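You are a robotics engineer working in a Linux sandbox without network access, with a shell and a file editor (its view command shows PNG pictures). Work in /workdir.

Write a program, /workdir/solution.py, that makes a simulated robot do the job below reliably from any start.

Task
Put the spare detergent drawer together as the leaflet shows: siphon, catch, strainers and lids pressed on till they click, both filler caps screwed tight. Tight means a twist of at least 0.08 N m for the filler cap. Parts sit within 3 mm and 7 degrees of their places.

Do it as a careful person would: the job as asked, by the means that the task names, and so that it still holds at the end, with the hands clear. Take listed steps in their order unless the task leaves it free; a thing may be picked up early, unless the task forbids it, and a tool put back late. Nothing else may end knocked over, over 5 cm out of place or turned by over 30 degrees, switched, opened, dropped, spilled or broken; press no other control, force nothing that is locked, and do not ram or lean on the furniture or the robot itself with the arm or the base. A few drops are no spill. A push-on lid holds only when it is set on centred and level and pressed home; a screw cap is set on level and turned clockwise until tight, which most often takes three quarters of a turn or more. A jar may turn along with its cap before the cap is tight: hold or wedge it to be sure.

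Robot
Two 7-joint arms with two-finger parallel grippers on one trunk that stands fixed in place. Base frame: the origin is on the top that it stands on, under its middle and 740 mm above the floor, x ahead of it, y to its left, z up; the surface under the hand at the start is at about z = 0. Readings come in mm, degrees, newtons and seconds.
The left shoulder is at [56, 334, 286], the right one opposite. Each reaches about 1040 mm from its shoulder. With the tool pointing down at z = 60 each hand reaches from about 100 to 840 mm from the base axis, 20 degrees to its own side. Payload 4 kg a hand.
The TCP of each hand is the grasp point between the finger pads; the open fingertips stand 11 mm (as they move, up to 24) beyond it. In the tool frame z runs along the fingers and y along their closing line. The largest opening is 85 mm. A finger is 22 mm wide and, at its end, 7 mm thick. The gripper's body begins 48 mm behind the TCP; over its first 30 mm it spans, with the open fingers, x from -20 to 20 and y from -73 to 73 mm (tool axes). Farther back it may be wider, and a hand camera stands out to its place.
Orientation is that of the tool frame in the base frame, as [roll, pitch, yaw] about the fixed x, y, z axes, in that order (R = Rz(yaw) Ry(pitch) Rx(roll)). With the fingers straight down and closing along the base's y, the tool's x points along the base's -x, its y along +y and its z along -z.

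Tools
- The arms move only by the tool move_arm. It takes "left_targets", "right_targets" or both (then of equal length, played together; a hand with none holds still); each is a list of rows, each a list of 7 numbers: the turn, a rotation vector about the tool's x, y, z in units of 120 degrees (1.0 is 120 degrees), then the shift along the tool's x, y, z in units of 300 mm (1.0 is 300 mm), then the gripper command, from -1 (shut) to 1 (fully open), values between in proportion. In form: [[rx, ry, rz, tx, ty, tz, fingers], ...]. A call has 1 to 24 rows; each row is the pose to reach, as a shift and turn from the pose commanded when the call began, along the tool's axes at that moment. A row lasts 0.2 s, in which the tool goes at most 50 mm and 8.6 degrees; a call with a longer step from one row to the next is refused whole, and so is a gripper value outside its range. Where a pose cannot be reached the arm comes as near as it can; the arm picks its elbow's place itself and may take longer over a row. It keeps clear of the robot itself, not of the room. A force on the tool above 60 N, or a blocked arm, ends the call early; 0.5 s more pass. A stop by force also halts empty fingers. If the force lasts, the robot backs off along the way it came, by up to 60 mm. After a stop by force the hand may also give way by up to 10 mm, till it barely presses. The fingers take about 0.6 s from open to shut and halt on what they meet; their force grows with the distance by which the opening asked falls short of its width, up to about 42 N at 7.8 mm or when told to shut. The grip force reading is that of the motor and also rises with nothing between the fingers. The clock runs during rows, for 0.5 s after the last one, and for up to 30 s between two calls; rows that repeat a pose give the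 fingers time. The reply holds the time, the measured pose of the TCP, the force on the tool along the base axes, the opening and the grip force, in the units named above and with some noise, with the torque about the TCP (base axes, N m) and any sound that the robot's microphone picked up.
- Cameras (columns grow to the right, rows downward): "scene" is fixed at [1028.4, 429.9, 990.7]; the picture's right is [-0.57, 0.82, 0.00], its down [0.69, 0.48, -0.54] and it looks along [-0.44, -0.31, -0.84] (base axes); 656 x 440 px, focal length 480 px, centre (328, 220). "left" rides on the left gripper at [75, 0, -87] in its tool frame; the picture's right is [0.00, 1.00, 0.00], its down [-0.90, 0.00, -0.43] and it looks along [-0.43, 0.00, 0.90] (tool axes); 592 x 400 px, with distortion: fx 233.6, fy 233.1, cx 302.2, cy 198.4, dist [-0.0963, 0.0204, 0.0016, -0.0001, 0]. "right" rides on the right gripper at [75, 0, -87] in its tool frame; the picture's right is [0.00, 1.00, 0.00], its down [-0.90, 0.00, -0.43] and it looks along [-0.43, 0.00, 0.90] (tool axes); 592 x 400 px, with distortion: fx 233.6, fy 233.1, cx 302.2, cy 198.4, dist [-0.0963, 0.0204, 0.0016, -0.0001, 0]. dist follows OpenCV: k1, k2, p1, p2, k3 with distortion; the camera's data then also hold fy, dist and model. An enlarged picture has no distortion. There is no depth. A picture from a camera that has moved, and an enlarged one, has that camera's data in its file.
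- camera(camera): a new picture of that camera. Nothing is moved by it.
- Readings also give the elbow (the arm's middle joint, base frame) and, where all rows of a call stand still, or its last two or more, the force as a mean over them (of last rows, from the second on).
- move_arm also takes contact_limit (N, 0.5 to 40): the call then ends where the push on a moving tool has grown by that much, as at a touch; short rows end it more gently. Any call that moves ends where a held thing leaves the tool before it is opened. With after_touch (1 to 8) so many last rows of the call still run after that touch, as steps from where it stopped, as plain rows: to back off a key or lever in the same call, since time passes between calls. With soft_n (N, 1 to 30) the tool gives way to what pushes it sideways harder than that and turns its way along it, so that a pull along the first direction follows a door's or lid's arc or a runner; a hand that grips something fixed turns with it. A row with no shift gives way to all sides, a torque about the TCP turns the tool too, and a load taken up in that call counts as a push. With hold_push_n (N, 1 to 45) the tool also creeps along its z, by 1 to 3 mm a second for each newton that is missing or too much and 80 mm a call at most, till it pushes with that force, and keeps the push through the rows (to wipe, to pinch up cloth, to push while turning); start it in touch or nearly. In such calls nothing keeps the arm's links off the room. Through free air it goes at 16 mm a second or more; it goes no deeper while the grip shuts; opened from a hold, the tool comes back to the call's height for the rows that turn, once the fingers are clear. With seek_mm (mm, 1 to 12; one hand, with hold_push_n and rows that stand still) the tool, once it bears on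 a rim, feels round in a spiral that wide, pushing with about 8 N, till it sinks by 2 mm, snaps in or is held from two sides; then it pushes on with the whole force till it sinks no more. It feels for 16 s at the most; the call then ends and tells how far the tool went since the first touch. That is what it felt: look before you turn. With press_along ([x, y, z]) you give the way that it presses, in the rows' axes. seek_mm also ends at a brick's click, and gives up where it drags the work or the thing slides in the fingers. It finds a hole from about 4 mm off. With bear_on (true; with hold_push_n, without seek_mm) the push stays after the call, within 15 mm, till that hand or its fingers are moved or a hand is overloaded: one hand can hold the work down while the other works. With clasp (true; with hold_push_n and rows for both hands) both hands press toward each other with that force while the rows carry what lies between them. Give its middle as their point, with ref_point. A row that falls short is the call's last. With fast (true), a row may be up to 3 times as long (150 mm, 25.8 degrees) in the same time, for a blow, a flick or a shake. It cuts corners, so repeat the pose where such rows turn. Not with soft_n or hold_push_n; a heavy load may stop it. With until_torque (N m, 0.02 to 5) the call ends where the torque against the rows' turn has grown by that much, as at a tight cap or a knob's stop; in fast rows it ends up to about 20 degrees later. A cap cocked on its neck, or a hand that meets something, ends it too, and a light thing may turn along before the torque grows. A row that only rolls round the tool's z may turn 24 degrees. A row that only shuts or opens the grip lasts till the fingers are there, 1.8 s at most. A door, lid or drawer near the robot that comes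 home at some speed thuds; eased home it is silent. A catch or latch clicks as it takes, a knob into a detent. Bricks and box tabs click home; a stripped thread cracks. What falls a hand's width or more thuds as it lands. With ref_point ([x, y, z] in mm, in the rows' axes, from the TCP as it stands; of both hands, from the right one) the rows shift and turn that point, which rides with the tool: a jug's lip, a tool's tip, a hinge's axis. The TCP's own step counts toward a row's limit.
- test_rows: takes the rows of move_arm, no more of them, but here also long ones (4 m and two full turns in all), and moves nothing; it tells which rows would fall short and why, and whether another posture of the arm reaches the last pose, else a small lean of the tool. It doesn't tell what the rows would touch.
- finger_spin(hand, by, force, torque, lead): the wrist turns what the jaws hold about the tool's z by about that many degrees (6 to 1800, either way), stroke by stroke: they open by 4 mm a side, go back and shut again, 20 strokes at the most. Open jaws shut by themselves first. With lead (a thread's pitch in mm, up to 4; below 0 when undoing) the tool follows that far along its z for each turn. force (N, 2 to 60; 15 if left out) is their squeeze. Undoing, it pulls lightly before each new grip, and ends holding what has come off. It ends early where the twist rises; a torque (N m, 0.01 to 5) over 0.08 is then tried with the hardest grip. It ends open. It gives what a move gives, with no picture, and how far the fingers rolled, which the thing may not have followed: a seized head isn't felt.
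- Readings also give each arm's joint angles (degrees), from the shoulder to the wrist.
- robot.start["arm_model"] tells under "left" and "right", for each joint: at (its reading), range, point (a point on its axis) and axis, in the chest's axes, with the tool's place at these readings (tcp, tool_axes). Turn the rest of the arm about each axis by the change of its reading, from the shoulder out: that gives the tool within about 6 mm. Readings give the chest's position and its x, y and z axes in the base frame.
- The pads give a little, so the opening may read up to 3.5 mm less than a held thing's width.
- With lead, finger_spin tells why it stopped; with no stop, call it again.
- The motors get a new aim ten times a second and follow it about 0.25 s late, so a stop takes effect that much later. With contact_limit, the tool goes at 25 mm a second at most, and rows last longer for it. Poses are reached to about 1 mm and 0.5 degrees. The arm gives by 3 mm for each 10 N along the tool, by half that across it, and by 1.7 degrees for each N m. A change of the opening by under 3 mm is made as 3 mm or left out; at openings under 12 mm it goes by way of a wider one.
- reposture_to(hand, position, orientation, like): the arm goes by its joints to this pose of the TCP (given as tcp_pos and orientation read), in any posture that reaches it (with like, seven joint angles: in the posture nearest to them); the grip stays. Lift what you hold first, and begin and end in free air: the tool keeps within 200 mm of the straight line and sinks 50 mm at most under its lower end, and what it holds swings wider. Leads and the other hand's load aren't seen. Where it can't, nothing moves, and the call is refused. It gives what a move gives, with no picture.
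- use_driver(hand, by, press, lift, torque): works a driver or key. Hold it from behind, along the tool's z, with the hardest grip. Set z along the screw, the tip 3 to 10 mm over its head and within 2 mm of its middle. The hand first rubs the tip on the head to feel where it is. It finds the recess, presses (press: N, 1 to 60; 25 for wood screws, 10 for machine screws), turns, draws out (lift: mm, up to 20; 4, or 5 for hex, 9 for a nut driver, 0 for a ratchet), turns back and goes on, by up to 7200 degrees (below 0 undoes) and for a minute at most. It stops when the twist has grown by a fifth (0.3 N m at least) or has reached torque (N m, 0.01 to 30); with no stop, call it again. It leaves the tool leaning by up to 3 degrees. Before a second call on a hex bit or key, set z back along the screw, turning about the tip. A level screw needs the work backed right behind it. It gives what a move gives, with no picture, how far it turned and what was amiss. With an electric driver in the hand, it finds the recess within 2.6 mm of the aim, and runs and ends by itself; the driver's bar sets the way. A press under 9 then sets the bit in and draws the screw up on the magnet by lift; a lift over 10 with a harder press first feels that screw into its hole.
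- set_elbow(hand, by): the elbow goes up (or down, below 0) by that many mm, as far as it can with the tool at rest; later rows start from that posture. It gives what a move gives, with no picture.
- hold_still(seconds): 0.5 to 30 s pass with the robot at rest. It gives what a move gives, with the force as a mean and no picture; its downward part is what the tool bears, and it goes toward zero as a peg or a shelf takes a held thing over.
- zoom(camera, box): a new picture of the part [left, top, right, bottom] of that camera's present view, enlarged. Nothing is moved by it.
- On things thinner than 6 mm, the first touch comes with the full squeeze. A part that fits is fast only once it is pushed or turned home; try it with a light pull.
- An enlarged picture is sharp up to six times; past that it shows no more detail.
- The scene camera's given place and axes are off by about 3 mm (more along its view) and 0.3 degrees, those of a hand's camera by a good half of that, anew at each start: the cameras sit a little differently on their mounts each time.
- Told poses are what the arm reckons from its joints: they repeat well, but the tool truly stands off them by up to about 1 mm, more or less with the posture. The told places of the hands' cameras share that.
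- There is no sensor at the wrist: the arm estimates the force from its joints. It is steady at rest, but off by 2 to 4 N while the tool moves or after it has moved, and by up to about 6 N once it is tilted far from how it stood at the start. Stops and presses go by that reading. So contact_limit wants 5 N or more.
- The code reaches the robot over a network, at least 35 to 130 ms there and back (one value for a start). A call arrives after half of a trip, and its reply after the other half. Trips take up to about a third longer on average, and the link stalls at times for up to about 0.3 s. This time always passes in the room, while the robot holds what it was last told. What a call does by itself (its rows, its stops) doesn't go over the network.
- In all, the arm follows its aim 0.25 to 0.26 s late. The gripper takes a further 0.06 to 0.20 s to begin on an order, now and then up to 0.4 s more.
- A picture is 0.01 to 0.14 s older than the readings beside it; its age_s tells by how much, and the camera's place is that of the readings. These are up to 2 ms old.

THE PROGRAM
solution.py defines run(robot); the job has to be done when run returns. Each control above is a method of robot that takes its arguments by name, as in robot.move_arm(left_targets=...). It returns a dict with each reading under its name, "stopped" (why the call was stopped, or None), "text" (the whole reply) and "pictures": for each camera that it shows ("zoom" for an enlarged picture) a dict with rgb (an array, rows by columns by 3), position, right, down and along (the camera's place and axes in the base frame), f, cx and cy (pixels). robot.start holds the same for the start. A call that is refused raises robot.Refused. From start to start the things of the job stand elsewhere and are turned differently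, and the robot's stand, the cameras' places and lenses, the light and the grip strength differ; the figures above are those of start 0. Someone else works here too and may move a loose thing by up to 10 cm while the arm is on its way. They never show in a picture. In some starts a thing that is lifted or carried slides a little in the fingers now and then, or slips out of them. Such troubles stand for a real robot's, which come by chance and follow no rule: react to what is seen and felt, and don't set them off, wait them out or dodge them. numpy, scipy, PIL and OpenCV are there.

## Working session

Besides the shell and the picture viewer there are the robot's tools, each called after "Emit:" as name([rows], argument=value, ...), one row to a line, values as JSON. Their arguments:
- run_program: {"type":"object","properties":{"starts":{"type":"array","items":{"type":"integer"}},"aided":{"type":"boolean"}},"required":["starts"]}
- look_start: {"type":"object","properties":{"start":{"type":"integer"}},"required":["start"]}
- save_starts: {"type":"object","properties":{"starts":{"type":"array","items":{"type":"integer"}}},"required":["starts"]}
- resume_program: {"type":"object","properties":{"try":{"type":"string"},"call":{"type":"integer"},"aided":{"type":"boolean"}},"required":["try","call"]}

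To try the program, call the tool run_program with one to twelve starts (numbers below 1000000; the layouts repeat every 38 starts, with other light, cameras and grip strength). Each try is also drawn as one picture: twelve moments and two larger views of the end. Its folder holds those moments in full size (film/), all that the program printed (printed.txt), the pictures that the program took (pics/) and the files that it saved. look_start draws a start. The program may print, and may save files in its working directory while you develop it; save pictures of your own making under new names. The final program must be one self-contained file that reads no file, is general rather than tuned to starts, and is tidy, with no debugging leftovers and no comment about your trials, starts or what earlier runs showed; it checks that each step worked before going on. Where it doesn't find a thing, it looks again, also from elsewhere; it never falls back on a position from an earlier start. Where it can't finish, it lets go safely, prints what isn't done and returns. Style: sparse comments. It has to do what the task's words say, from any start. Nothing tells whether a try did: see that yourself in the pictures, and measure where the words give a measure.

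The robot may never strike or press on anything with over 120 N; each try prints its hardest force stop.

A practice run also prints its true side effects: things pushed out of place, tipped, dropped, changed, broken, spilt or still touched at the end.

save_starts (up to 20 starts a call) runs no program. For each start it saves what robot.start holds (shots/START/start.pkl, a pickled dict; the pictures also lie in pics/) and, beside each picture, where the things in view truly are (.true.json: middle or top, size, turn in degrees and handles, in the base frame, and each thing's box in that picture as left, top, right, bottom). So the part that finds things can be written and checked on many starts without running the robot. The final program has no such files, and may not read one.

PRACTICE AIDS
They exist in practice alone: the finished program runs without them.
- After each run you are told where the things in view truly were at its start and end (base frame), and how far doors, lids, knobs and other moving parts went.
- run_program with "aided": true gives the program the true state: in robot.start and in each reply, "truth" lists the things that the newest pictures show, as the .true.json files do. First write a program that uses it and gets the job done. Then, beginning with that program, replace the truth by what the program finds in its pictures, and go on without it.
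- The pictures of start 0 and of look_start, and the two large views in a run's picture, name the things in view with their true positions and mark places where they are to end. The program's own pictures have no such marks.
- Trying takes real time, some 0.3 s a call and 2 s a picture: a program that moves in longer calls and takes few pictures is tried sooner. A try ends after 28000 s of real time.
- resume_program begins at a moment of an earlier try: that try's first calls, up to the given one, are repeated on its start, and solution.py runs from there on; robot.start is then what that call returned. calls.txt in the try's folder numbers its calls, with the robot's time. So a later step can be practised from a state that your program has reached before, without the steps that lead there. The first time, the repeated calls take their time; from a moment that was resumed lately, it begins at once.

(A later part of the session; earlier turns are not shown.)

View /workdir/v/a.png

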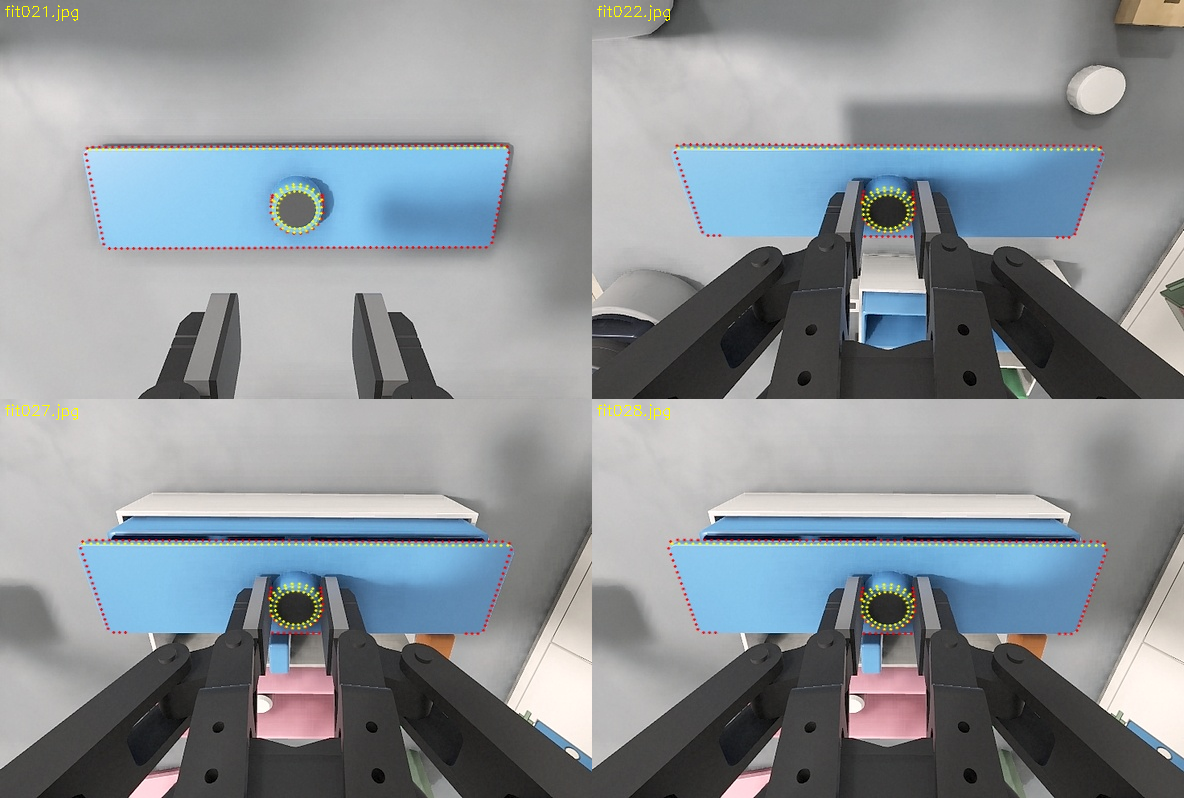

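View /workdir/v/b.png

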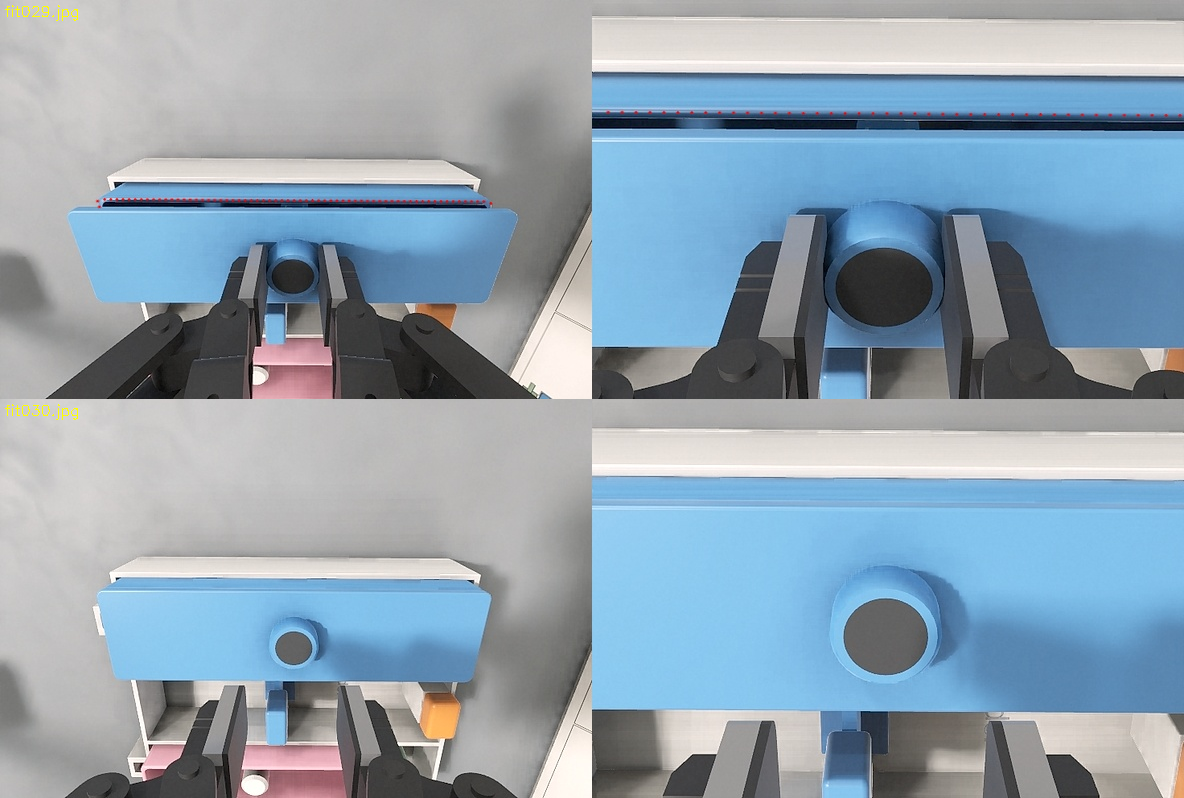

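```bash
cd /workdir && export OPENBLAS_NUM_THREADS=1 && cat meas.py | head -40; python3 - <<'E'
from lay import things
for t in things(22): print(t['name'],t['size'],t['centre'][2],{k:v for k,v in t.items() if k not in('name','size','centre','yaw','tilt','box','boxes')})
E
ls runs/017_start22/pics | tail -22 | grep png
```

```text
import glob,json,pickle,sys,time
exec(open('src/a_geometry.py').read()); exec(open('src/c_vision.py').read())
from ortho import load
from mont import mont
from scipy.spatial import cKDTree
np.set_printoptions(precision=2,suppress=True,linewidth=160)
def draw(view,items,sc=1,gam=.7):
    im=(255*(np.clip(view.rgb,0,255)/255)**gam).astype(np.uint8)[:,:,::-1].copy()
    im=cv2.resize(im,None,fx=sc,fy=sc,interpolation=cv2.INTER_CUBIC)
    for shape,T in items:
        at,al,out,ln,rim=shape.edges_from(apply(inverse(T),view.eye)); at=apply(T,at)
        s=view.sees(at); px=(view.project(at[s])[0]+.5)*sc-.5
        for (u,v),r in zip(px,rim[s]): cv2.circle(im,(int(u*16),int(v*16)),14,(0,0,255) if r else (0,255,255),-1,cv2.LINE_AA,4)
    return im
def measure(build,par,free,Ts,groups,its=6,reach=2.5,prior=None,tint=None):
    """groups: list of lists of views sharing one pose Ts[k]"""
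    par=dict(par); Ts=list(Ts)
    pr=spread(3,1.0) if prior is None else prior
    for it in range(its):
        sh=build(**par)
        D=[]
        for k in free:
            s2=build(**{**par,k:par[k]+.02}); d,j=cKDTree(np.c_[s2.at,s2.n1+s2.n2]).query(np.c_[sh.at,sh.n1+sh.n2])
            dd=(s2.at[j]-sh.at); dd-=sh.along*(dd*sh.along).sum(1,keepdims=True); dd[np.linalg.norm(dd,axis=1)>.1]=0
            D.append((dd/.02,(s2.radius[j]-sh.radius)/.02))
        tree=cKDTree(sh.at); n=len(free); m=pr.shape[1]; N=n+m*len(groups); H=np.eye(N)*1.; H[:n,:n]*=.2; g=np.zeros(N); sc=[]
        for k,vs in enumerate(groups):
            if it==0: Ts[k]=fit(sh,Ts[k],vs,pr,tint).T
            e=Edges(sh,Ts[k],vs,reach,tint,most=900)
            miss,w=e.matches(np.zeros(e.count),np.maximum(1.5*e.pixel,reach/2/(1+it*.7))); sc.append(w@e.weight)
            j=tree.query(apply(inverse(Ts[k]),e.at))[1]; J=np.zeros((e.count,N))
            for a,(dd,dr) in enumerate(D): J[:,a]=((dd[j]@Ts[k][:3,:3].T)*e.out).sum(1)+dr[j]
            J[:,n+m*k:n+m*k+m]=e.gain@pr
            w=w*e.length/3/np.maximum(e.pixel,.2)**2; H+=(J.T*w)@J; g+=J.T@(w*miss)
        x=np.linalg.solve(H,g)
        for a,kk in enumerate(free): par[kk]+=x[a]
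        for k in range(len(groups)): Ts[k]=twisted(Ts[k],pr@x[n+m*k:n+m*k+m],apply(Ts[k],sh.middle))
    sd=np.sqrt(np.diag(np.linalg.inv(H)))
    print(' '.join(f'{k}={par[k]:.2f}({sd[a]:.2f})' for a,k in enumerate(free)),np.array(sc))
    return par,Ts,build(**par)
detergent drawer tray [170.0, 216.0, 45.0] 23.0 {'foot_top_z': [0.0, 45.0]}
powder flap [54.0, 22.0, 64.0] 32.0 {'foot_top_z': [0.0, 64.0]}
drawer front [180.0, 40.0, 74.0] 37.0 {'foot_top_z': [0.0, 74.0]}
detergent tank [50.0, 192.0, 60.0] 30.0 {'foot_top_z': [0.0, 60.0]}
softener tank [50.0, 140.0, 60.0] 30.0 {'foot_top_z': [0.0, 60.0]}
siphon cap [22.0, 22.0, 60.0] 11.0 {'foot_top_z': [0.0, 22.0]}
release catch [26.0, 18.0, 32.0] 9.0 {'foot_top_z': [0.0, 18.0]}
strainer [18.0, 18.0, 48.0] 9.0 {'foot_top_z': [0.0, 18.0]}
detergent tank lid [50.0, 192.0, 22.0] 11.0 {'foot_top_z': [0.0, 23.0]}
filler cap [34.0, 34.0, 16.0] 8.0 {'foot_top_z': [0.0, 16.0]}
strainer [18.0, 18.0, 48.0] 9.0 {'foot_top_z': [0.0, 18.0]}
softener tank lid [50.0, 140.0, 22.0] 11.0 {'foot_top_z': [0.0, 23.0]}
filler cap [34.0, 34.0, 16.0] 8.0 {'foot_top_z': [0.0, 16.0]}
catch block [40.0, 40.0, 18.0] 9.0 {'foot_top_z': [0.0, 18.0]}
leaflet [420.0, 193.0, 265.0] 133.0 {'foot_top_z': [0.0, 265.0]}
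dish brush [250.0, 50.0, 39.0] 20.0 {'foot_top_z': [0.0, 39.0], 'handles': [[638.0, 594.0, 13.0]]}
297_zoom.png
302_zoom.png
308_zoom.png
310_zoom.png
311_zoom.png
312_zoom.png
314_zoom.png
315_zoom.png
316_zoom.png
327_zoom.png
328_zoom.png
```

```bash
cd /workdir && export OPENBLAS_NUM_THREADS=1 && cat > /tmp/t.py <<'E'
exec(open('/workdir/dev/off.py').read())
m=open('meas.py').read(); exec(m[m.index('def measure'):m.index('def V(')] if 'def V(' in m else m[m.index('def measure'):]); from scipy.spatial import cKDTree
fit=_fit
np.set_printoptions(precision=2)
job=state('runs/017_start22/state0249.pkl'); L,R=job.hands; lid=job.parts[7]
def V(n,h=R,op=24):
    v=View(load(f'runs/017_start22/pics/{n}_zoom'),h.mount,balance=h.balance); v.tool=v.told@inverse(CAMERA); v.blockers=[(finger_shape(op),v.tool)]; return v
def build(z0,z1,top,d,dt,hole,c,r,L=192,W=50):
    out=[(sx*(W/2-r-a),sy*(L/2-r-b),z) for sx in(1,-1) for sy in(1,-1) for a,b in((0,c),(.3*c,.3*c),(c,0)) for z in(z0+r,z1-r)]
    return Shape([Solid(out,r),lathe([(d,7),(d,top-1),(dt,top)])],[(circle(hole,top),Z)])
par=dict(z0=6,z1=10,top=22.3,d=24,dt=22,hole=18,c=3,r=.8)
job0=state('runs/017_start22/state0239.pkl')
v0=V(297,op=32); v1=V(302); v2=[V(314),V(316)]; v3=[V(327,op=32),V(328,op=32)]
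Ts=[job0.parts[7].T,v1.tool@lid.local,v2[0].tool@lid.local,shifted(lid.home,-Z)]
p,T2,sh=measure(build,par,['z0','top','d','dt','hole','c'],Ts,[[v0],[v1],v2,v3],prior=spread(2,.3),tint=blue)
for a,b in zip(Ts,T2): print(b[:3,3],b[:3,3]-a[:3,3])
cv2.imwrite('v/a.png',np.vstack([np.hstack([draw(v0,[(sh,T2[0])]),draw(v2[1],[(sh,T2[2])])[:399]]),np.hstack([draw(v,[(sh,T2[3])])[:399] for v in v3])]))
E
python3 /tmp/t.py 2>&1 | tail
```

```text
Traceback (most recent call last):
  File "/tmp/t.py", line 13, in <module>
    v0=V(297,op=32); v1=V(302); v2=[V(314),V(316)]; v3=[V(327,op=32),V(328,op=32)]
  File "/tmp/t.py", line 7, in V
    v=View(load(f'runs/017_start22/pics/{n}_zoom'),h.mount,balance=h.balance); v.tool=v.told@inverse(CAMERA); v.blockers=[(finger_shape(op),v.tool)]; return v
           ~~~~^^^^^^^^^^^^^^^^^^^^^^^^^^^^^^^^^^^
  File "/workdir/ortho.py", line 3, in load
    d=json.load(open(path[:-4]+'.json')); d['rgb']=cv2.imread(path)[:,:,::-1].copy(); return d
                ~~~~^^^^^^^^^^^^^^^^^^^
FileNotFoundError: [Errno 2] No such file or directory: 'runs/017_start22/pics/297_.json'
```

```bash
cd /workdir && export OPENBLAS_NUM_THREADS=1 && sed -i "s/{n}_zoom')/{n}_zoom.png')/" /tmp/t.py && python3 /tmp/t.py 2>&1 | tail; ls runs/017_start22/pics | grep png | tr '\n' ' '; sed -n '245,287p' runs/017_start22/calls.txt | awk '{printf "%s:%s ",$1,$4}'
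```

```text
Traceback (most recent call last):
  File "/tmp/t.py", line 15, in <module>
    p,T2,sh=measure(build,par,['z0','top','d','dt','hole','c'],Ts,[[v0],[v1],v2,v3],prior=spread(2,.3),tint=blue)
            ~~~~~~~^^^^^^^^^^^^^^^^^^^^^^^^^^^^^^^^^^^^^^^^^^^^^^^^^^^^^^^^^^^^^^^^^^^^^^^^^^^^^^^^^^^^^^^^^^^^^^
  File "<string>", line 16, in measure
AttributeError: 'Edges' object has no attribute 'pixel'
245_zoom.png 252_zoom.png 258_zoom.png 264_zoom.png 266_zoom.png 270_zoom.png 272_zoom.png 277_zoom.png 281_zoom.png 282_zoom.png 283_zoom.png 285_zoom.png 286_zoom.png 287_zoom.png 295_zoom.png 296_zoom.png 297_zoom.png 302_zoom.png 308_zoom.png 310_zoom.png 311_zoom.png 312_zoom.png 314_zoom.png 315_zoom.png 316_zoom.png 327_zoom.png 328_zoom.png 245:move_arm 246:zoom 247:zoom 248:zoom 249:move_arm 250:move_arm 251:move_arm 252:move_arm 253:move_arm 254:move_arm 255:move_arm 256:zoom 257:zoom 258:zoom 259:reposture_to 260:reposture_to 261:move_arm 262:zoom 263:move_arm 264:move_arm 265:move_arm 266:move_arm 267:move_arm 268:zoom 269:reposture_to 270:zoom 271:zoom 272:zoom 273:move_arm 274:zoom 275:zoom 276:zoom 277:move_arm 278:move_arm 279:move_arm 280:move_arm 281:move_arm 282:move_arm 283:move_arm 284:move_arm 285:move_arm 286:zoom 287:zoom 
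```

```bash
cd /workdir && export OPENBLAS_NUM_THREADS=1 && sed -i "s/v0=V(297,op=32); v1=V(302)/v0=V(302,op=32); v1=V(308)/" /tmp/t.py && python3 /tmp/t.py 2>&1 | tail
```

```text
z0=5.89(0.10) top=22.01(0.10) d=23.49(0.11) dt=22.09(0.11) hole=17.96(0.08) c=3.00(0.26) [0.59 0.66 0.58 0.59]
[251.96 229.19   1.27] [-0.04  0.19  1.42]
[252.2  229.2   99.88] [-0.14  1.03  1.1 ]
[331.43  57.46  72.85] [0.04 1.11 1.15]
[331.53  58.02  59.51] [0.58 2.82 1.84]
```

View /workdir/v/a.png

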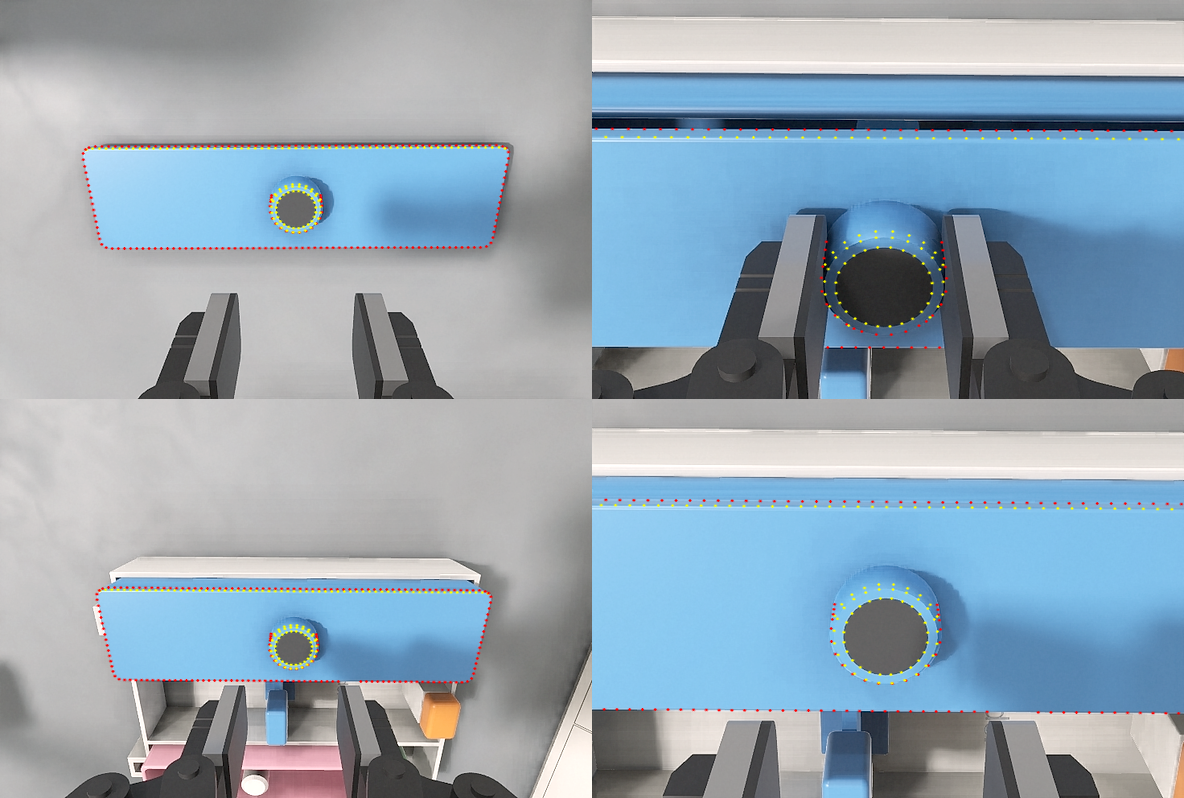

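```bash
cd /workdir && export OPENBLAS_NUM_THREADS=1 && python3 - <<'E'
s=open('src/a_geometry.py').read()
s=s.replace("        self.solids = solids\n","        self.solids, self.marks = solids, marks\n")
s=s.replace('''    def hides(self, eye''','''    @classmethod
    def joined(cls, pieces):
        """One shape made of several, each with its offset."""
        return cls([Solid(solid.points + at, solid.radius) for shape, at in pieces for solid in shape.solids],
                   [(loop + at, normal) for shape, at in pieces for loop, normal in shape.marks])

    def hides(self, eye''')
open('src/a_geometry.py','w').write(s)
s=open('src/b_parts.py').read()
a=s.index("def lid_kind(");b=s.index("def cap_kind(")
s=s[:a]+'''def lid_kind(length, tint):
    plug = np.vstack([oblong(43, length - 7, 7), oblong(43, length - 7, 2), oblong(39, length - 7, 0)])
    top = np.vstack([oblong(48.4 - a, length - 1.6 - b, z) for a, b in ((0, 6), (2, 2), (6, 0)) for z in (7.3, 9.7)])
    shape = Shape([Solid(top, 0.8), Solid(plug), lathe([(24, 8), (24, 21.3), (22, 22.5)])], [(circle(18, 22.5), Z)])
    neck, plate, places = (0, 24, (11, 21)), (50, 130, (7, 10)), (0, -45, 45)
    return Kind(shape, tint, 2, (-Z, Z, (-6, 0, 7)), [
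        (neck, Y, Z, (12,), (0,), 0, 45), (neck, Y, Z, (12,), (0,), 0.7, 45, (45, 90, 135)),
        (plate, X, Z, (1.5,), places, 3), (plate, X, -Z, (-15,), places, 1, 30)])


'''+s[b:]
s=s.replace("(0, 0, 55), 5, (1.2, 0.5)","(0, 0, 53.5), 6.5, (1.2, 0.5)").replace("(0, 0, 9.6), 12.7,","(0, 0, 10.5), 12,")
open('src/b_parts.py','w').write(s)
s=open('src/h_job.py').read()
a=s.index("    def check_seat(");b=s.index("    # ---- handling")
s=s[:a]+'''    def check_seat(self, hand, part):
        """Measure the drawer as far as it is built, and then what the part goes on."""
        tray, parent, mouth = self.tray, part.parent, part.home[:3, 3] + part.entry * Z
        views = [hand.look(mouth + CORNERS * (size, size, 10)) for size in (110, 45)]
        built = [t for t in self.things if t.fast or t is tray]
        drawer = Shape.joined([(t.shape, (inverse(tray.T) @ t.T)[:3, 3]) for t in built])
        others = [(t.shape, t.T) for t in self.things if t.known and t not in built]
        best = Fit(tray.T)
        for shift, swing in ((1.5, 0.7), (8, 5)):
            prior = spread((shift, shift, 0.5), (0.15, 0.15, swing))
            found = fit(drawer, levelled(tray.T), views, prior, white if len(built) < 4 else None, others)
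            best = found if found.score > best.score + 0.05 else best
            if best.score > 0.55:
                break
        if best.score < 0.35:
            raise Trouble('the drawer is not where it was')
        tray.put(best.T)
        if parent is not tray:
            found = self.measure(parent, views, spread((0.5, 0.5, 0.1), (0, 0, 0.2)))
            if found.score > 0.5:
                tray.put(found.T @ inverse(parent.T) @ tray.T)

'''+s[b:]
open('src/h_job.py','w').write(s)
s=open('dev/e6.py').read().replace('[:6]','[:8]')
open('dev/e6.py','w').write(s)
E
python3 dev/build.py dev/truth.py dev/spy.py runs/017_start22/state0249.pkl dev/e6.py
```

```text
(no output)
```

Emit:
resume_program(try="017_start22", call=287)

```text
start 22: the program ran to its end; ended at 400 s after 10 calls; force stops 0; side effects: none; picture: runs/018_start22/film.png
truly, at the start (base frame, mm): detergent drawer tray middle [325.0, 0.0, 23.0], turned -90.0 degrees; powder flap middle [567.0, 311.0, 32.0], turned -133.0 degrees; drawer front middle [430.0, -283.0, 37.0], turned 69.0 degrees; detergent tank middle [340.0, 144.0, 30.0], turned -93.0 degrees; softener tank middle [370.0, -137.0, 30.0], turned 100.0 degrees; siphon cap middle [240.0, -363.0, 11.0], turned 154.0 degrees; release catch middle [266.0, 350.0, 9.0], turned 96.0 degrees; strainer middle [481.0, 51.0, 9.0], turned 169.0 degrees; detergent tank lid middle [252.0, 229.0, 11.0], turned 92.0 degrees; filler cap middle [407.0, 264.0, 8.0], turned 31.0 degrees; strainer middle [495.0, -122.0, 9.0], turned -53.0 degrees; softener tank lid middle [202.0, -255.0, 11.0], turned -75.0 degrees; filler cap middle [226.0, -451.0, 8.0], turned -166.0 degrees; catch block middle [428.0, 330.0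, 9.0], turned -90.0 degrees; leaflet middle [636.0, -38.0, 133.0], turned -91.0 degrees; dish brush middle [648.0, 530.0, 20.0], turned -82.0 degrees
truly, at the end (base frame, mm): detergent drawer tray middle [324.0, 1.0, 23.0], turned -90.0 degrees; powder flap middle [322.0, 0.0, 36.0], turned -90.0 degrees; drawer front middle [430.0, -283.0, 37.0], turned 69.0 degrees; detergent tank middle [332.0, 58.0, 34.0], turned -90.0 degrees; softener tank middle [306.0, -56.0, 34.0], turned 90.0 degrees; siphon cap middle [404.0, -56.0, 36.0], turned 179.0 degrees; release catch middle [421.0, 1.0, 45.0], turned 90.0 degrees; strainer middle [332.0, 58.0, 32.0], turned 90.0 degrees; detergent tank lid middle [332.0, 58.0, 69.0], turned 90.0 degrees; filler cap middle [407.0, 264.0, 8.0], turned 31.0 degrees; strainer middle [306.0, -56.0, 32.0], turned -90.0 degrees; softener tank lid middle [194.0, -349.0, 11.0], turned -74.0 degrees; filler cap middle [226.0, -451.0, 8.0], turned -166.0 degrees
```

```bash
cd /workdir && ./lg 018 300
```

```text
 378.6 #250 take softener lid cost 8 left
 378.6 #250 make_way right
 393.8 fit1 take softener lid s=0.62 n=697 d=[-2.4 -0.6 0.1] r=[0.1 0 0.2]
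 399.7 TROUBLE the fingers closed to 0 mm on the softener lid
 399.7 ~^^^^^^^^^^^^^
 File "solution.py", line 1337, in take
 self.close_on(hand, part, width, hand.T[2, :3])
 ~~~~~~~~~~~~~^^^^^^^^^^^^^^^^^^^^^^^^^^^^^^^^^^
 File "solution.py", line 1308, in close_on
 raise Trouble(f'the fingers closed to {hand.opening:.0f} mm on the {part.name}')
<run_path>.Trouble: the fingers closed to 0 mm on the softener lid
```

```bash
cd /workdir && export OPENBLAS_NUM_THREADS=1 && tail -2 runs/018_start22/calls.txt && cat > dev/e6.py <<'E'
def run(robot):
    job=restore(robot,STATE); L,R=job.hands
    r=job.robot.hold_still(seconds=.5); L.read(r); R.read(r)
    for h in job.hands: h.aim=h.T; h.load=None; h.set_fingers(h.opening)
    for p in job.parts[:8]: p.put(p.home,p.parent); p.fast=True
    job.parts[8].put(pose(turn(Z,-74),(194,-349,0)))
    job.rise(L)
    try:
        for p in job.parts: job.bring(p)
    except Exception: log(traceback.format_exc()[-500:])
E
python3 dev/build.py dev/truth.py dev/spy.py runs/018_start22/state0250.pkl dev/e6.py
```

```text
296 398.5 s move_arm
297 399.7 s move_arm
```

Emit:
resume_program(try="018_start22", call=297)

```text
start 22: the program ran to its end; ended at 440 s after 34 calls; force stops 0; side effects: none; picture: runs/019_start22/film.png
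truly, at the start (base frame, mm): detergent drawer tray middle [325.0, 0.0, 23.0], turned -90.0 degrees; powder flap middle [567.0, 311.0, 32.0], turned -133.0 degrees; drawer front middle [430.0, -283.0, 37.0], turned 69.0 degrees; detergent tank middle [340.0, 144.0, 30.0], turned -93.0 degrees; softener tank middle [370.0, -137.0, 30.0], turned 100.0 degrees; siphon cap middle [240.0, -363.0, 11.0], turned 154.0 degrees; release catch middle [266.0, 350.0, 9.0], turned 96.0 degrees; strainer middle [481.0, 51.0, 9.0], turned 169.0 degrees; detergent tank lid middle [252.0, 229.0, 11.0], turned 92.0 degrees; filler cap middle [407.0, 264.0, 8.0], turned 31.0 degrees; strainer middle [495.0, -122.0, 9.0], turned -53.0 degrees; softener tank lid middle [202.0, -255.0, 11.0], turned -75.0 degrees; filler cap middle [226.0, -451.0, 8.0], turned -166.0 degrees; catch block middle [428.0, 330.0, 9.0], turned -90.0 degrees; leaflet middle [636.0, -38.0, 133.0], turned -91.0 degrees; dish brush middle [648.0, 530.0, 20.0], turned -82.0 degrees
truly, at the end (base frame, mm): detergent drawer tray middle [324.0, 0.0, 23.0], turned -90.0 degrees; powder flap middle [322.0, 0.0, 36.0], turned -90.0 degrees; drawer front middle [430.0, -283.0, 37.0], turned 69.0 degrees; detergent tank middle [332.0, 57.0, 34.0], turned -90.0 degrees; softener tank middle [305.0, -57.0, 34.0], turned 90.0 degrees; siphon cap middle [404.0, -56.0, 36.0], turned 179.0 degrees; release catch middle [421.0, 0.0, 45.0], turned 91.0 degrees; detergent tank lid middle [332.0, 57.0, 69.0], turned 90.0 degrees; filler cap middle [407.0, 264.0, 8.0], turned 31.0 degrees; softener tank lid middle [305.0, -57.0, 69.0], turned -90.0 degrees; filler cap middle [226.0, -451.0, 8.0], turned -166.0 degrees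; catch block middle [428.0, 330.0, 9.0], turned -90.0 degrees; dish brush middle [648.0, 530.0, 20.0], turned -82.0 degrees; leaflet middle [636.0, -38.0, 133.0], turned -91.0 degrees
```

```bash
cd /workdir && ./lg 019 300 | grep -v -E "^(left_|right_|chest|time)"
```

```text
 402.4 #252 take softener lid cost 7 left
 408.5 fit1 take softener lid s=0.61 n=698 d=[-1.9 -0.7 0.1] r=[0.1 0.1 0.2]
 414.6 fit2 load softener lid s=0.58 n=551 d=[-0.2 0.4 0.1] r=[0.3 0.2 0 ]
 414.6 fit3 load softener lid s=0.59 n=551 d=[-0.2 0.3 0.3] r=[0.3 0.3 0 ]
 414.6 #262 insert softener lid
 419.1 fit4 load softener lid s=0.54 n=551 d=[-0.1 0.4 0.1] r=[0.3 0.1 -0.2]
 419.1 fit5 load softener lid s=0.55 n=551 d=[-0.1 0.3 0.4] r=[0.2 0.2 -0.2]
 419.1 fit6 seat s=0.81 n=1224 d=[-0.7 1.2 -0.2] r=[0.1 0 0 ]
 419.1 fit7 seat softener tank s=0.58 n=142 d=[0.2 -0.3 0 ] r=[0 0 0]
 421.0 fit8 load softener lid s=0.51 n=551 d=[-0.1 0.4 0.1] r=[0.4 0.2 -0.2]
 421.0 fit9 load softener lid s=0.52 n=551 d=[-0.1 0.2 0.4] r=[0.4 0.2 -0.2]
 421.0 fit10 seat s=0.80 n=1157 d=[-0.1 0.2 -0.2] r=[0.1 0 0 ]
 421.0 fit11 seat softener tank s=0.52 n=128 d=[0.1 -0.2 0 ] r=[0 0 0]
 424.7 #272 cont=6 off [-0.2 0 2.6] F [ 0.6 -0.6 0.2] M [0.09, 0.16, 0.12] o 23.9
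 425.5 #273 cont=8 off [0.1 0.2 2.2] F [0 0.6 5.9] M [0.21, 0.21, 0.08] o 23.9
 427.7 #274 hold=15 off [0.3 0.8 2.1] F [-1.4 3.2 14.4] M [0.27, 0.24, 0.07] o 23.9
 429.9 #275 move_arm {'heard': 'snap'}
 429.9 #275 hold=25 off [0.4 1 1 ] F [-2.5 5.5 24.3] M [0.29, 0.32, 0.1] o 23.9
 431.6 #276 hold=1 off [0.4 0.6 1.2] F [ 1.8 -0.6 0.8] M [0.13, 0.23, 0.1] o 23.9
 434.4 fit12 seat s=0.84 n=1296 d=[0 -0.3 -0.2] r=[0 0 0.1]
 434.4 fit13 seat softener tank s=0.00 n=0 d=[0 0 0] r=[0 0 0]
 434.4 fit14 insert softener lid s=0.55 n=672 d=[-0.4 -0.8 1.3] r=[0.2 0.1 0 ]
 434.4 #281 take filler cap of the detergent lid cost 6 left
 439.7 fit15 take filler cap of s=0.37 n=248 d=[-1.3 -0.7 0.1] r=[0.1 0.1 -0.4]
 439.7 TROUBLE the filler cap of the detergent lid is not where it was
 439.7 LLS[0]}',name,*[x.name for x in a if hasattr(x,'name')],*[f'cost {x.cost:.0f} {x.take.hand.name}' for x in a if isinstance(x,Leg)]); return f(self,*a,**k)
 ~^^^^^^^^^^^^^
 File "solution.py", line 1331, in take
 raise Trouble(f'the {part.name} is not where it was')
<run_path>.Trouble: the filler cap of the detergent lid is not where it was
```

```bash
cd /workdir && r=runs/019_start22; python3 mont.py v/a.png 2 1 $r/fit015.jpg $r/pics/$(ls $r/pics | grep png | tail -1)
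```

```text
(no output)
```

View /workdir/v/a.png

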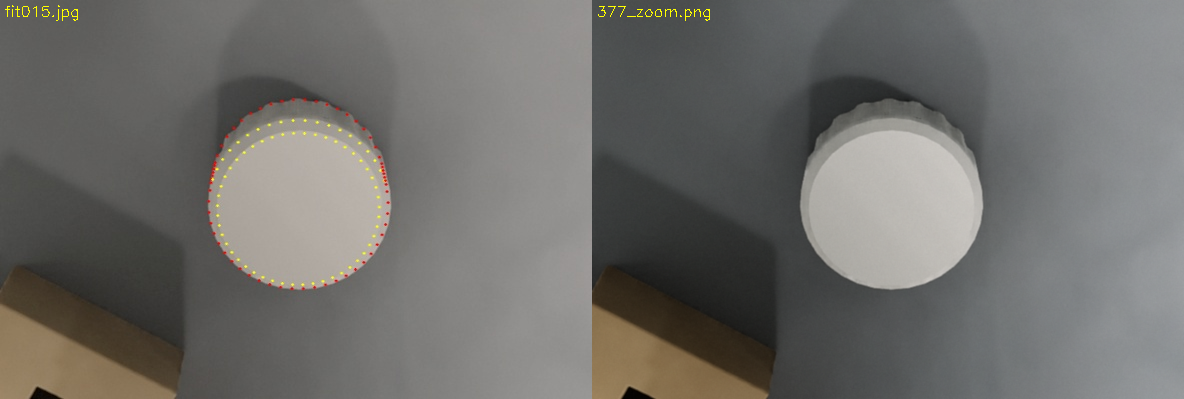

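```bash
cd /workdir && export OPENBLAS_NUM_THREADS=1 && cat > /tmp/t.py <<'E'
exec(open('/workdir/dev/off.py').read())
m=open('meas.py').read(); exec(m[m.index('def measure'):m.index('def V(')] if 'def V(' in m else m[m.index('def measure'):]); from scipy.spatial import cKDTree
fit=_fit
np.set_printoptions(precision=2)
job=state('runs/019_start22/state0281.pkl'); L,R=job.hands; cap=job.parts[9]
v=View(load('runs/019_start22/pics/377_zoom.png'),L.mount,balance=L.balance)
def build(d,dt,zc,d0): return Shape([lathe([(d0,0),(d,zc),(dt,16)])],step=2)
T=shifted(cap.T,(-1.3,-.7,0))
p,T2,sh=measure(build,dict(d=34.5,dt=31,zc=14,d0=34.5),['d','dt','zc','d0'],[T],[[v]],prior=spread((2,2,.05)),tint=white,reach=1.5)
print(T2[0][:3,3], v.eye)
cv2.imwrite('v/a.png',draw(v,[(sh,T2[0])],2)[150:650,350:850])
E
python3 /tmp/t.py 2>&1 | tail
```

```text
d=34.78(0.19) dt=31.89(0.12) zc=12.76(0.37) d0=34.59(0.18) [0.57]
[405.32 263.46   0.  ] [444.76 199.27 209.55]
```

View /workdir/v/a.png

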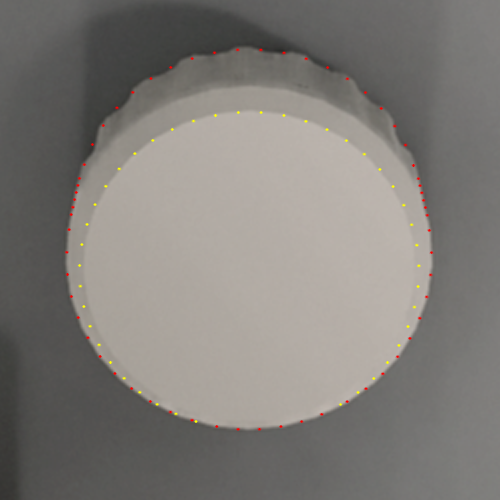

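```bash
cd /workdir && export OPENBLAS_NUM_THREADS=1 && python3 - <<'E'
s=open('src/b_parts.py').read()
s=s.replace("    shape, line = Shape([lathe([(34, 0), (34, 14), (30.4, 16)])], [(circle(25.5, 0), -Z)], 2), (34, 0, (0, 14))\n","    shape = Shape([lathe([(34.6, 0), (34.6, 14.4), (31.7, 16)])], [(circle(25.5, 0), -Z)], 2)\n    line = (34, 0, (0, 14))\n")
open('src/b_parts.py','w').write(s)
E
sed -i 's/if found.score < 0.5:/if found.score < 0.35:/' src/h_job.py
python3 dev/build.py dev/truth.py dev/spy.py runs/019_start22/state0281.pkl dev/e5.py; tail -8 runs/019_start22/calls.txt
```

```text
324 432.6 s move_arm
325 434.4 s move_arm
326 434.5 s zoom
327 434.6 s zoom
328 435.2 s zoom
329 438.5 s reposture_to
330 439.7 s move_arm
331 439.9 s zoom
```

Emit:
resume_program(try="019_start22", call=328)

```text
start 22: the program ran to its end; ended at 435 s after 0 calls; force stops 0; side effects: none; picture: runs/020_start22/film.png
truly, at the start (base frame, mm): detergent drawer tray middle [325.0, 0.0, 23.0], turned -90.0 degrees; powder flap middle [567.0, 311.0, 32.0], turned -133.0 degrees; drawer front middle [430.0, -283.0, 37.0], turned 69.0 degrees; detergent tank middle [340.0, 144.0, 30.0], turned -93.0 degrees; softener tank middle [370.0, -137.0, 30.0], turned 100.0 degrees; siphon cap middle [240.0, -363.0, 11.0], turned 154.0 degrees; release catch middle [266.0, 350.0, 9.0], turned 96.0 degrees; strainer middle [481.0, 51.0, 9.0], turned 169.0 degrees; detergent tank lid middle [252.0, 229.0, 11.0], turned 92.0 degrees; filler cap middle [407.0, 264.0, 8.0], turned 31.0 degrees; strainer middle [495.0, -122.0, 9.0], turned -53.0 degrees; softener tank lid middle [202.0, -255.0, 11.0], turned -75.0 degrees; filler cap middle [226.0, -451.0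, 8.0], turned -166.0 degrees; catch block middle [428.0, 330.0, 9.0], turned -90.0 degrees; leaflet middle [636.0, -38.0, 133.0], turned -91.0 degrees; dish brush middle [648.0, 530.0, 20.0], turned -82.0 degrees
truly, at the end (base frame, mm): detergent drawer tray middle [324.0, 0.0, 23.0], turned -90.0 degrees; powder flap middle [322.0, 0.0, 36.0], turned -90.0 degrees; drawer front middle [430.0, -283.0, 37.0], turned 69.0 degrees; detergent tank middle [332.0, 57.0, 34.0], turned -90.0 degrees; softener tank middle [305.0, -57.0, 34.0], turned 90.0 degrees; siphon cap middle [404.0, -56.0, 36.0], turned 179.0 degrees; release catch middle [421.0, 0.0, 45.0], turned 91.0 degrees; detergent tank lid middle [332.0, 57.0, 69.0], turned 90.0 degrees; filler cap middle [407.0, 264.0, 8.0], turned 31.0 degrees; softener tank lid middle [305.0, -57.0, 69.0], turned -90.0 degrees; filler cap middle [226.0, -451.0, 8.0], turned -166.0 degrees; leaflet middle [636.0, -38.0, 133.0], turned -91.0 degrees; catch block middle [428.0, 330.0, 9.0], turned -90.0 degrees
```

```bash
cd /workdir && ./lg 020 400 | grep -v -E "^(left_|right_|chest|time)"
```

```text
 val = self.func(instance)
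 File "solution.py", line 349, in grasps
 return Grasps(row for zone in self.zones for row in holds(self.shape, *zone))
 File "solution.py", line 332, in __init__
 self.poses, self.widths, self.costs = (np.array(column) for column in zip(*rows))
 ^^^^^^^^^^^^^^^^^^^^^^^^^^^^^^^^^^^
ValueError: not enough values to unpack (expected 3, got 0)
```

```bash
cd /workdir && sed -i 's/    line = (34, 0, (0, 14))/    line = (35, 0, (0, 14))/' src/b_parts.py && python3 dev/build.py dev/truth.py dev/spy.py runs/019_start22/state0281.pkl dev/e5.py
```

```text
(no output)
```

Emit:
resume_program(try="019_start22", call=328)

```text
start 22: the program ran to its end; ended at 663 s after 103 calls; force stops 0; side effects: none; picture: runs/021_start22/film.png
truly, at the start (base frame, mm): detergent drawer tray middle [325.0, 0.0, 23.0], turned -90.0 degrees; powder flap middle [567.0, 311.0, 32.0], turned -133.0 degrees; drawer front middle [430.0, -283.0, 37.0], turned 69.0 degrees; detergent tank middle [340.0, 144.0, 30.0], turned -93.0 degrees; softener tank middle [370.0, -137.0, 30.0], turned 100.0 degrees; siphon cap middle [240.0, -363.0, 11.0], turned 154.0 degrees; release catch middle [266.0, 350.0, 9.0], turned 96.0 degrees; strainer middle [481.0, 51.0, 9.0], turned 169.0 degrees; detergent tank lid middle [252.0, 229.0, 11.0], turned 92.0 degrees; filler cap middle [407.0, 264.0, 8.0], turned 31.0 degrees; strainer middle [495.0, -122.0, 9.0], turned -53.0 degrees; softener tank lid middle [202.0, -255.0, 11.0], turned -75.0 degrees; filler cap middle [226.0, -451.0, 8.0], turned -166.0 degrees; catch block middle [428.0, 330.0, 9.0], turned -90.0 degrees; leaflet middle [636.0, -38.0, 133.0], turned -91.0 degrees; dish brush middle [648.0, 530.0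, 20.0], turned -82.0 degrees
truly, at the end (base frame, mm): detergent drawer tray middle [326.0, -6.0, 23.0], turned -103.0 degrees; powder flap middle [324.0, -6.0, 36.0], turned -103.0 degrees; drawer front middle [214.0, 21.0, 38.0], turned -103.0 degrees; detergent tank middle [347.0, 47.0, 34.0], turned -103.0 degrees; softener tank middle [296.0, -56.0, 34.0], turned 77.0 degrees; siphon cap middle [391.0, -79.0, 36.0], turned 166.0 degrees; release catch middle [420.0, -28.0, 45.0], turned 77.0 degrees; detergent tank lid middle [347.0, 47.0, 69.0], turned 77.0 degrees; filler cap middle [347.0, 47.0, 78.0], turned 168.0 degrees; softener tank lid middle [296.0, -56.0, 69.0], turned -103.0 degrees; filler cap middle [296.0, -56.0, 78.0], turned 4.0 degrees; catch block middle [428.0, 330.0, 9.0], turned -90.0 degrees; leaflet middle [636.0, -38.0, 133.0], turned -91.0 degrees; dish brush middle [648.0, 530.0, 20.0], turned -82.0 degrees
```

```bash
cd /workdir && ./lg 021 400 | grep -v -E "^(left_|right_|chest|time)"
```

```text
 0.0 #281 take filler cap of the detergent lid cost 6 left
 439.8 fit1 take filler cap of s=0.46 n=255 d=[-1.3 -1 -0.1] r=[0 0 0.2]
 446.6 fit2 load filler cap of s=0.38 n=227 d=[-0.5 0.5 -0.1] r=[-1.1 -0.7 0 ]
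 446.6 fit3 load filler cap of s=0.48 n=236 d=[-1.1 1.4 -1.5] r=[-0.2 -0.1 0 ]
 446.6 #290 insert filler cap of the detergent lid
 449.3 fit4 load filler cap of s=0.54 n=236 d=[0 0 0] r=[0.1 0 0 ]
 449.3 fit5 load filler cap of s=0.54 n=236 d=[0 0.1 -0.2] r=[0.3 0.1 0 ]
 449.3 fit6 seat s=0.64 n=1415 d=[0.3 -0.3 -0.2] r=[0 0 0]
 449.3 fit7 seat detergent lid s=0.25 n=494 d=[0.1 -0.3 0 ] r=[0 0 0]
 451.0 fit8 load filler cap of s=0.53 n=236 d=[0 0 0] r=[0.1 0 0 ]
 451.0 fit9 load filler cap of s=0.53 n=236 d=[0 0.1 -0.2] r=[0.3 0.1 0 ]
 451.0 fit10 seat s=0.63 n=1347 d=[-0.2 0 -0.3] r=[0 0 0]
 451.0 fit11 seat detergent lid s=0.26 n=409 d=[0.2 -0.3 0 ] r=[0 0 0]
 454.9 #300 cont=6 off [-0.6 0 10.5] F [ 0.6 -0.2 0.8] M [0.23, 0.13, 0.1] o 34.4
 457.5 #302 cont=6 off [ 1.4 0.4 11.4] F [-0.1 -0.5 1.2] M [0.18, 0.05, 0.08] o 34.4
 459.9 #304 cont=6 off [ 0.6 -0.4 11.3] F [ 0.3 -1 1.5] M [0.28, 0.08, 0.05] o 34.4
 462.6 #306 cont=6 off [-1.7 0 8.5] F [ 1.3 -0.7 0.3] M [0.01, 0.22, -0.07] o 34.4
 463.8 #307 cont=8 off [-1.5 0.3 6.6] F [ 0.5 -0.8 0.1] M [0.08, 0.18, -0.08] o 34.4
 508.5 #308 finger_spin the twist at the wrist rose to the torque asked for {'fingers rolled': 502.0, 'strokes': 5}
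 508.5 #308 by=720 torq=0.15 off [0.9 2.4 2 ] F [-0.5 -0.8 -0.6] M [0.25, -0.03, -0.01] o 51.2
 508.5 time: 508.5
fingers rolled: 502.0
strokes: 5
stopped: the twist at the wrist rose to the torque asked for
 510.6 fit12 seat s=0.68 n=1978 d=[-3.5 0 -0.2] r=[0.1 0 -3.8]
 510.6 fit13 seat detergent lid s=0.45 n=456 d=[-0.2 -0.5 0 ] r=[0 0 0.1]
 510.6 fit14 insert filler cap of s=0.49 n=253 d=[0.5 -0.4 0.9] r=[-0.4 -0.8 0.1]
 510.6 #313 take filler cap of the softener lid cost 24 left
 519.0 fit15 take filler cap of s=0.56 n=212 d=[-1.7 -0.2 0 ] r=[0 0 -0.1]
 526.2 fit16 load filler cap of s=0.53 n=207 d=[-0.1 0.7 -0.1] r=[-0.1 0 0 ]
 526.2 fit17 load filler cap of s=0.57 n=207 d=[0 0.8 -0.7] r=[-0.5 0 -0.1]
 526.2 #322 set_down filler cap of the softener lid cost 19 left
 532.5 fit18 load filler cap of s=0.52 n=202 d=[0.5 0.6 -0.1] r=[0 -0.2 0 ]
 532.5 fit19 load filler cap of s=0.56 n=202 d=[0.6 0.6 -0.7] r=[-0.4 -0.2 0 ]
 535.0 #327 cont=6 off [ 97.1 -170.5 -67.4] F [-0.5 -1.1 0.2] M [0.2, 0.11, -0.03] o 33.2
 538.5 #329 take filler cap of the softener lid cost 6 left
 542.4 fit20 take filler cap of s=0.46 n=255 d=[-0.4 -0.7 -0.1] r=[0 0 -0.2]
 549.6 fit21 load filler cap of s=0.43 n=213 d=[0.6 -0.5 -0.1] r=[0.7 0.7 0 ]
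 549.6 fit22 load filler cap of s=0.54 n=214 d=[1.4 -1.4 -1.4] r=[0 0.1 0 ]
 549.6 #338 insert filler cap of the softener lid
 552.5 fit23 load filler cap of s=0.57 n=214 d=[0.1 0 0 ] r=[0 0 0]
 552.5 fit24 load filler cap of s=0.57 n=221 d=[0.2 0 -0.2] r=[0 -0.1 0 ]
 552.5 fit25 seat s=0.68 n=1517 d=[-0.3 -0.4 0.6] r=[0 0 -0.1]
 552.5 fit26 seat softener lid s=0.64 n=310 d=[0.2 -0.1 0.1] r=[0 0 0]
 554.5 fit27 load filler cap of s=0.57 n=214 d=[0 0 0] r=[0 0.1 0 ]
 554.5 fit28 load filler cap of s=0.57 n=221 d=[0.2 0 -0.3] r=[-0.1 -0.1 0 ]
 554.5 fit29 seat s=0.67 n=1369 d=[-0.1 -0.1 0.6] r=[0 0 0]
 554.5 fit30 seat softener lid s=0.78 n=227 d=[0.1 -0.1 0.1] r=[0 0 0]
 558.1 #348 cont=6 off [0.4 0.3 9.5] F [ 0.9 -1.1 3.8] M [0.29, 0.1, 0.16] o 33.2
 561.9 #350 cont=6 off [-0.1 -1 8.7] F [ 1.6 -0.2 0.9] M [0.06, 0.0, 0.04] o 33.2
 563.1 #351 cont=8 off [ 0.6 -1.7 5.6] F [ 2.4 -0.3 1.5] M [0.11, 0.27, 0.11] o 33.2
 618.7 #352 finger_spin the twist at the wrist rose to the torque asked for {'fingers rolled': 540.0, 'strokes': 6}
 618.7 #352 by=720 torq=0.15 off [-0.8 -0.8 2.2] F [-0.3 -0.5 0.4] M [0.14, -0.05, 0.04] o 50.4
 618.7 time: 618.7
fingers rolled: 540.0
strokes: 6
stopped: the twist at the wrist rose to the torque asked for
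 620.9 fit31 seat s=0.25 n=2204 d=[-1.2 -2.4 -0.2] r=[0 0 -0.7]
 620.9 fit32 seat s=0.76 n=2293 d=[5.3 -5.1 -0.1] r=[0.1 0 -9.1]
 620.9 fit33 seat softener lid s=0.57 n=447 d=[0.3 0.6 0 ] r=[0 0 0.2]
 620.9 fit34 insert filler cap of s=0.49 n=253 d=[0.5 -0.4 1.1] r=[0.3 -0.6 0 ]
 620.9 #357 take drawer front cost 3 right
 633.5 fit35 take drawer front s=0.80 n=569 d=[-1.2 0 0 ] r=[0 -0.1 -0.5]
 639.8 fit36 load drawer front s=0.77 n=350 d=[-0.3 -0.2 0 ] r=[-0.2 0.2 0 ]
 639.8 fit37 load drawer front s=0.78 n=349 d=[-0.3 -0.2 -0.1] r=[-0.3 0.2 0 ]
 639.8 #366 insert drawer front
 639.8 #366 make_way left
 651.6 fit38 load drawer front s=0.66 n=350 d=[0 0.3 0 ] r=[0.2 -0.2 -0.1]
 651.6 fit39 load drawer front s=0.66 n=350 d=[0 0.4 0 ] r=[0.3 -0.2 -0.2]
 651.6 fit40 seat s=0.71 n=1258 d=[1.1 -0.6 0 ] r=[0 0 -0.3]
 653.7 fit41 load drawer front s=0.72 n=349 d=[0.1 0.5 0 ] r=[0.3 -0.2 0 ]
 653.7 fit42 load drawer front s=0.72 n=348 d=[0.1 0.8 -0.5] r=[1.7 -0.5 -0.2]
 653.7 fit43 seat s=0.76 n=1091 d=[0.2 -0.1 -0.3] r=[0 -0.1 -0.1]
 657.4 #378 cont=6 off [ 0.2 0.1 16.6] F [ 0.6 -1.2 -0.2] M [0.17, 0.24, 0.09] o 12.0
 659.0 #379 cont=8 off [0 0.4 0 ] F [0.8 0.8 4.3] M [-0.22, 0.16, -0.06] o 12.0
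 662.4 fit44 seat s=0.75 n=1333 d=[-0.1 0.2 -0.2] r=[0 -0.1 -0.1]
 662.4 fit45 insert drawer front s=0.73 n=551 d=[0 0.3 -0.5] r=[-0.4 -2 0 ]
```

```bash
cd /workdir && grep -n finger_spin runs/021_start22/calls.txt; cat > dev/e7.py <<'E'
def run(robot):
    job=restore(robot,STATE); L,R=job.hands
    r=job.robot.hold_still(seconds=.5); L.read(r); R.read(r); L.aim=L.T; L.load=None; L.fingers=-1.
    def show(w,r): log(w,'j7',round(L.q[6],1),'p',L.T[:3,3],'F',L.force,'Mz',r['left_moment'][2],'o',L.opening,r["left joints allow a turn about the tool's z of"])
    def roll(deg,n,**k): return L.call('move_arm',left_targets=[[0,0,deg*(i+1)/n/120,0,0,0,L.fingers] for i in range(n)],**k)
    show('start',r); stop=False
    for s in range(6):
        show('push',L.push(15,4))
        for k in range(3):
            r=roll(40,8,hold_push_n=15,until_torque=.25); show('turn',r)
            if r['stopped']: stop=True; break
        if stop: break
        show('unload',L.push(1,4))
        L.grip(44); show('back',roll(-120,6)); show('grip',L.grip(0))
    for k in range(14):
        r=roll(3,3,hold_push_n=25); show('step',r)
        if 'heard' in r: break
    L.push(1,4); show('open',L.grip(44))
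E
python3 dev/build.py dev/truth.py dev/spy.py runs/021_start22/state0290.pkl dev/e7.py
```

```text
355:355 508.5 s finger_spin
399:399 618.7 s finger_spin
```

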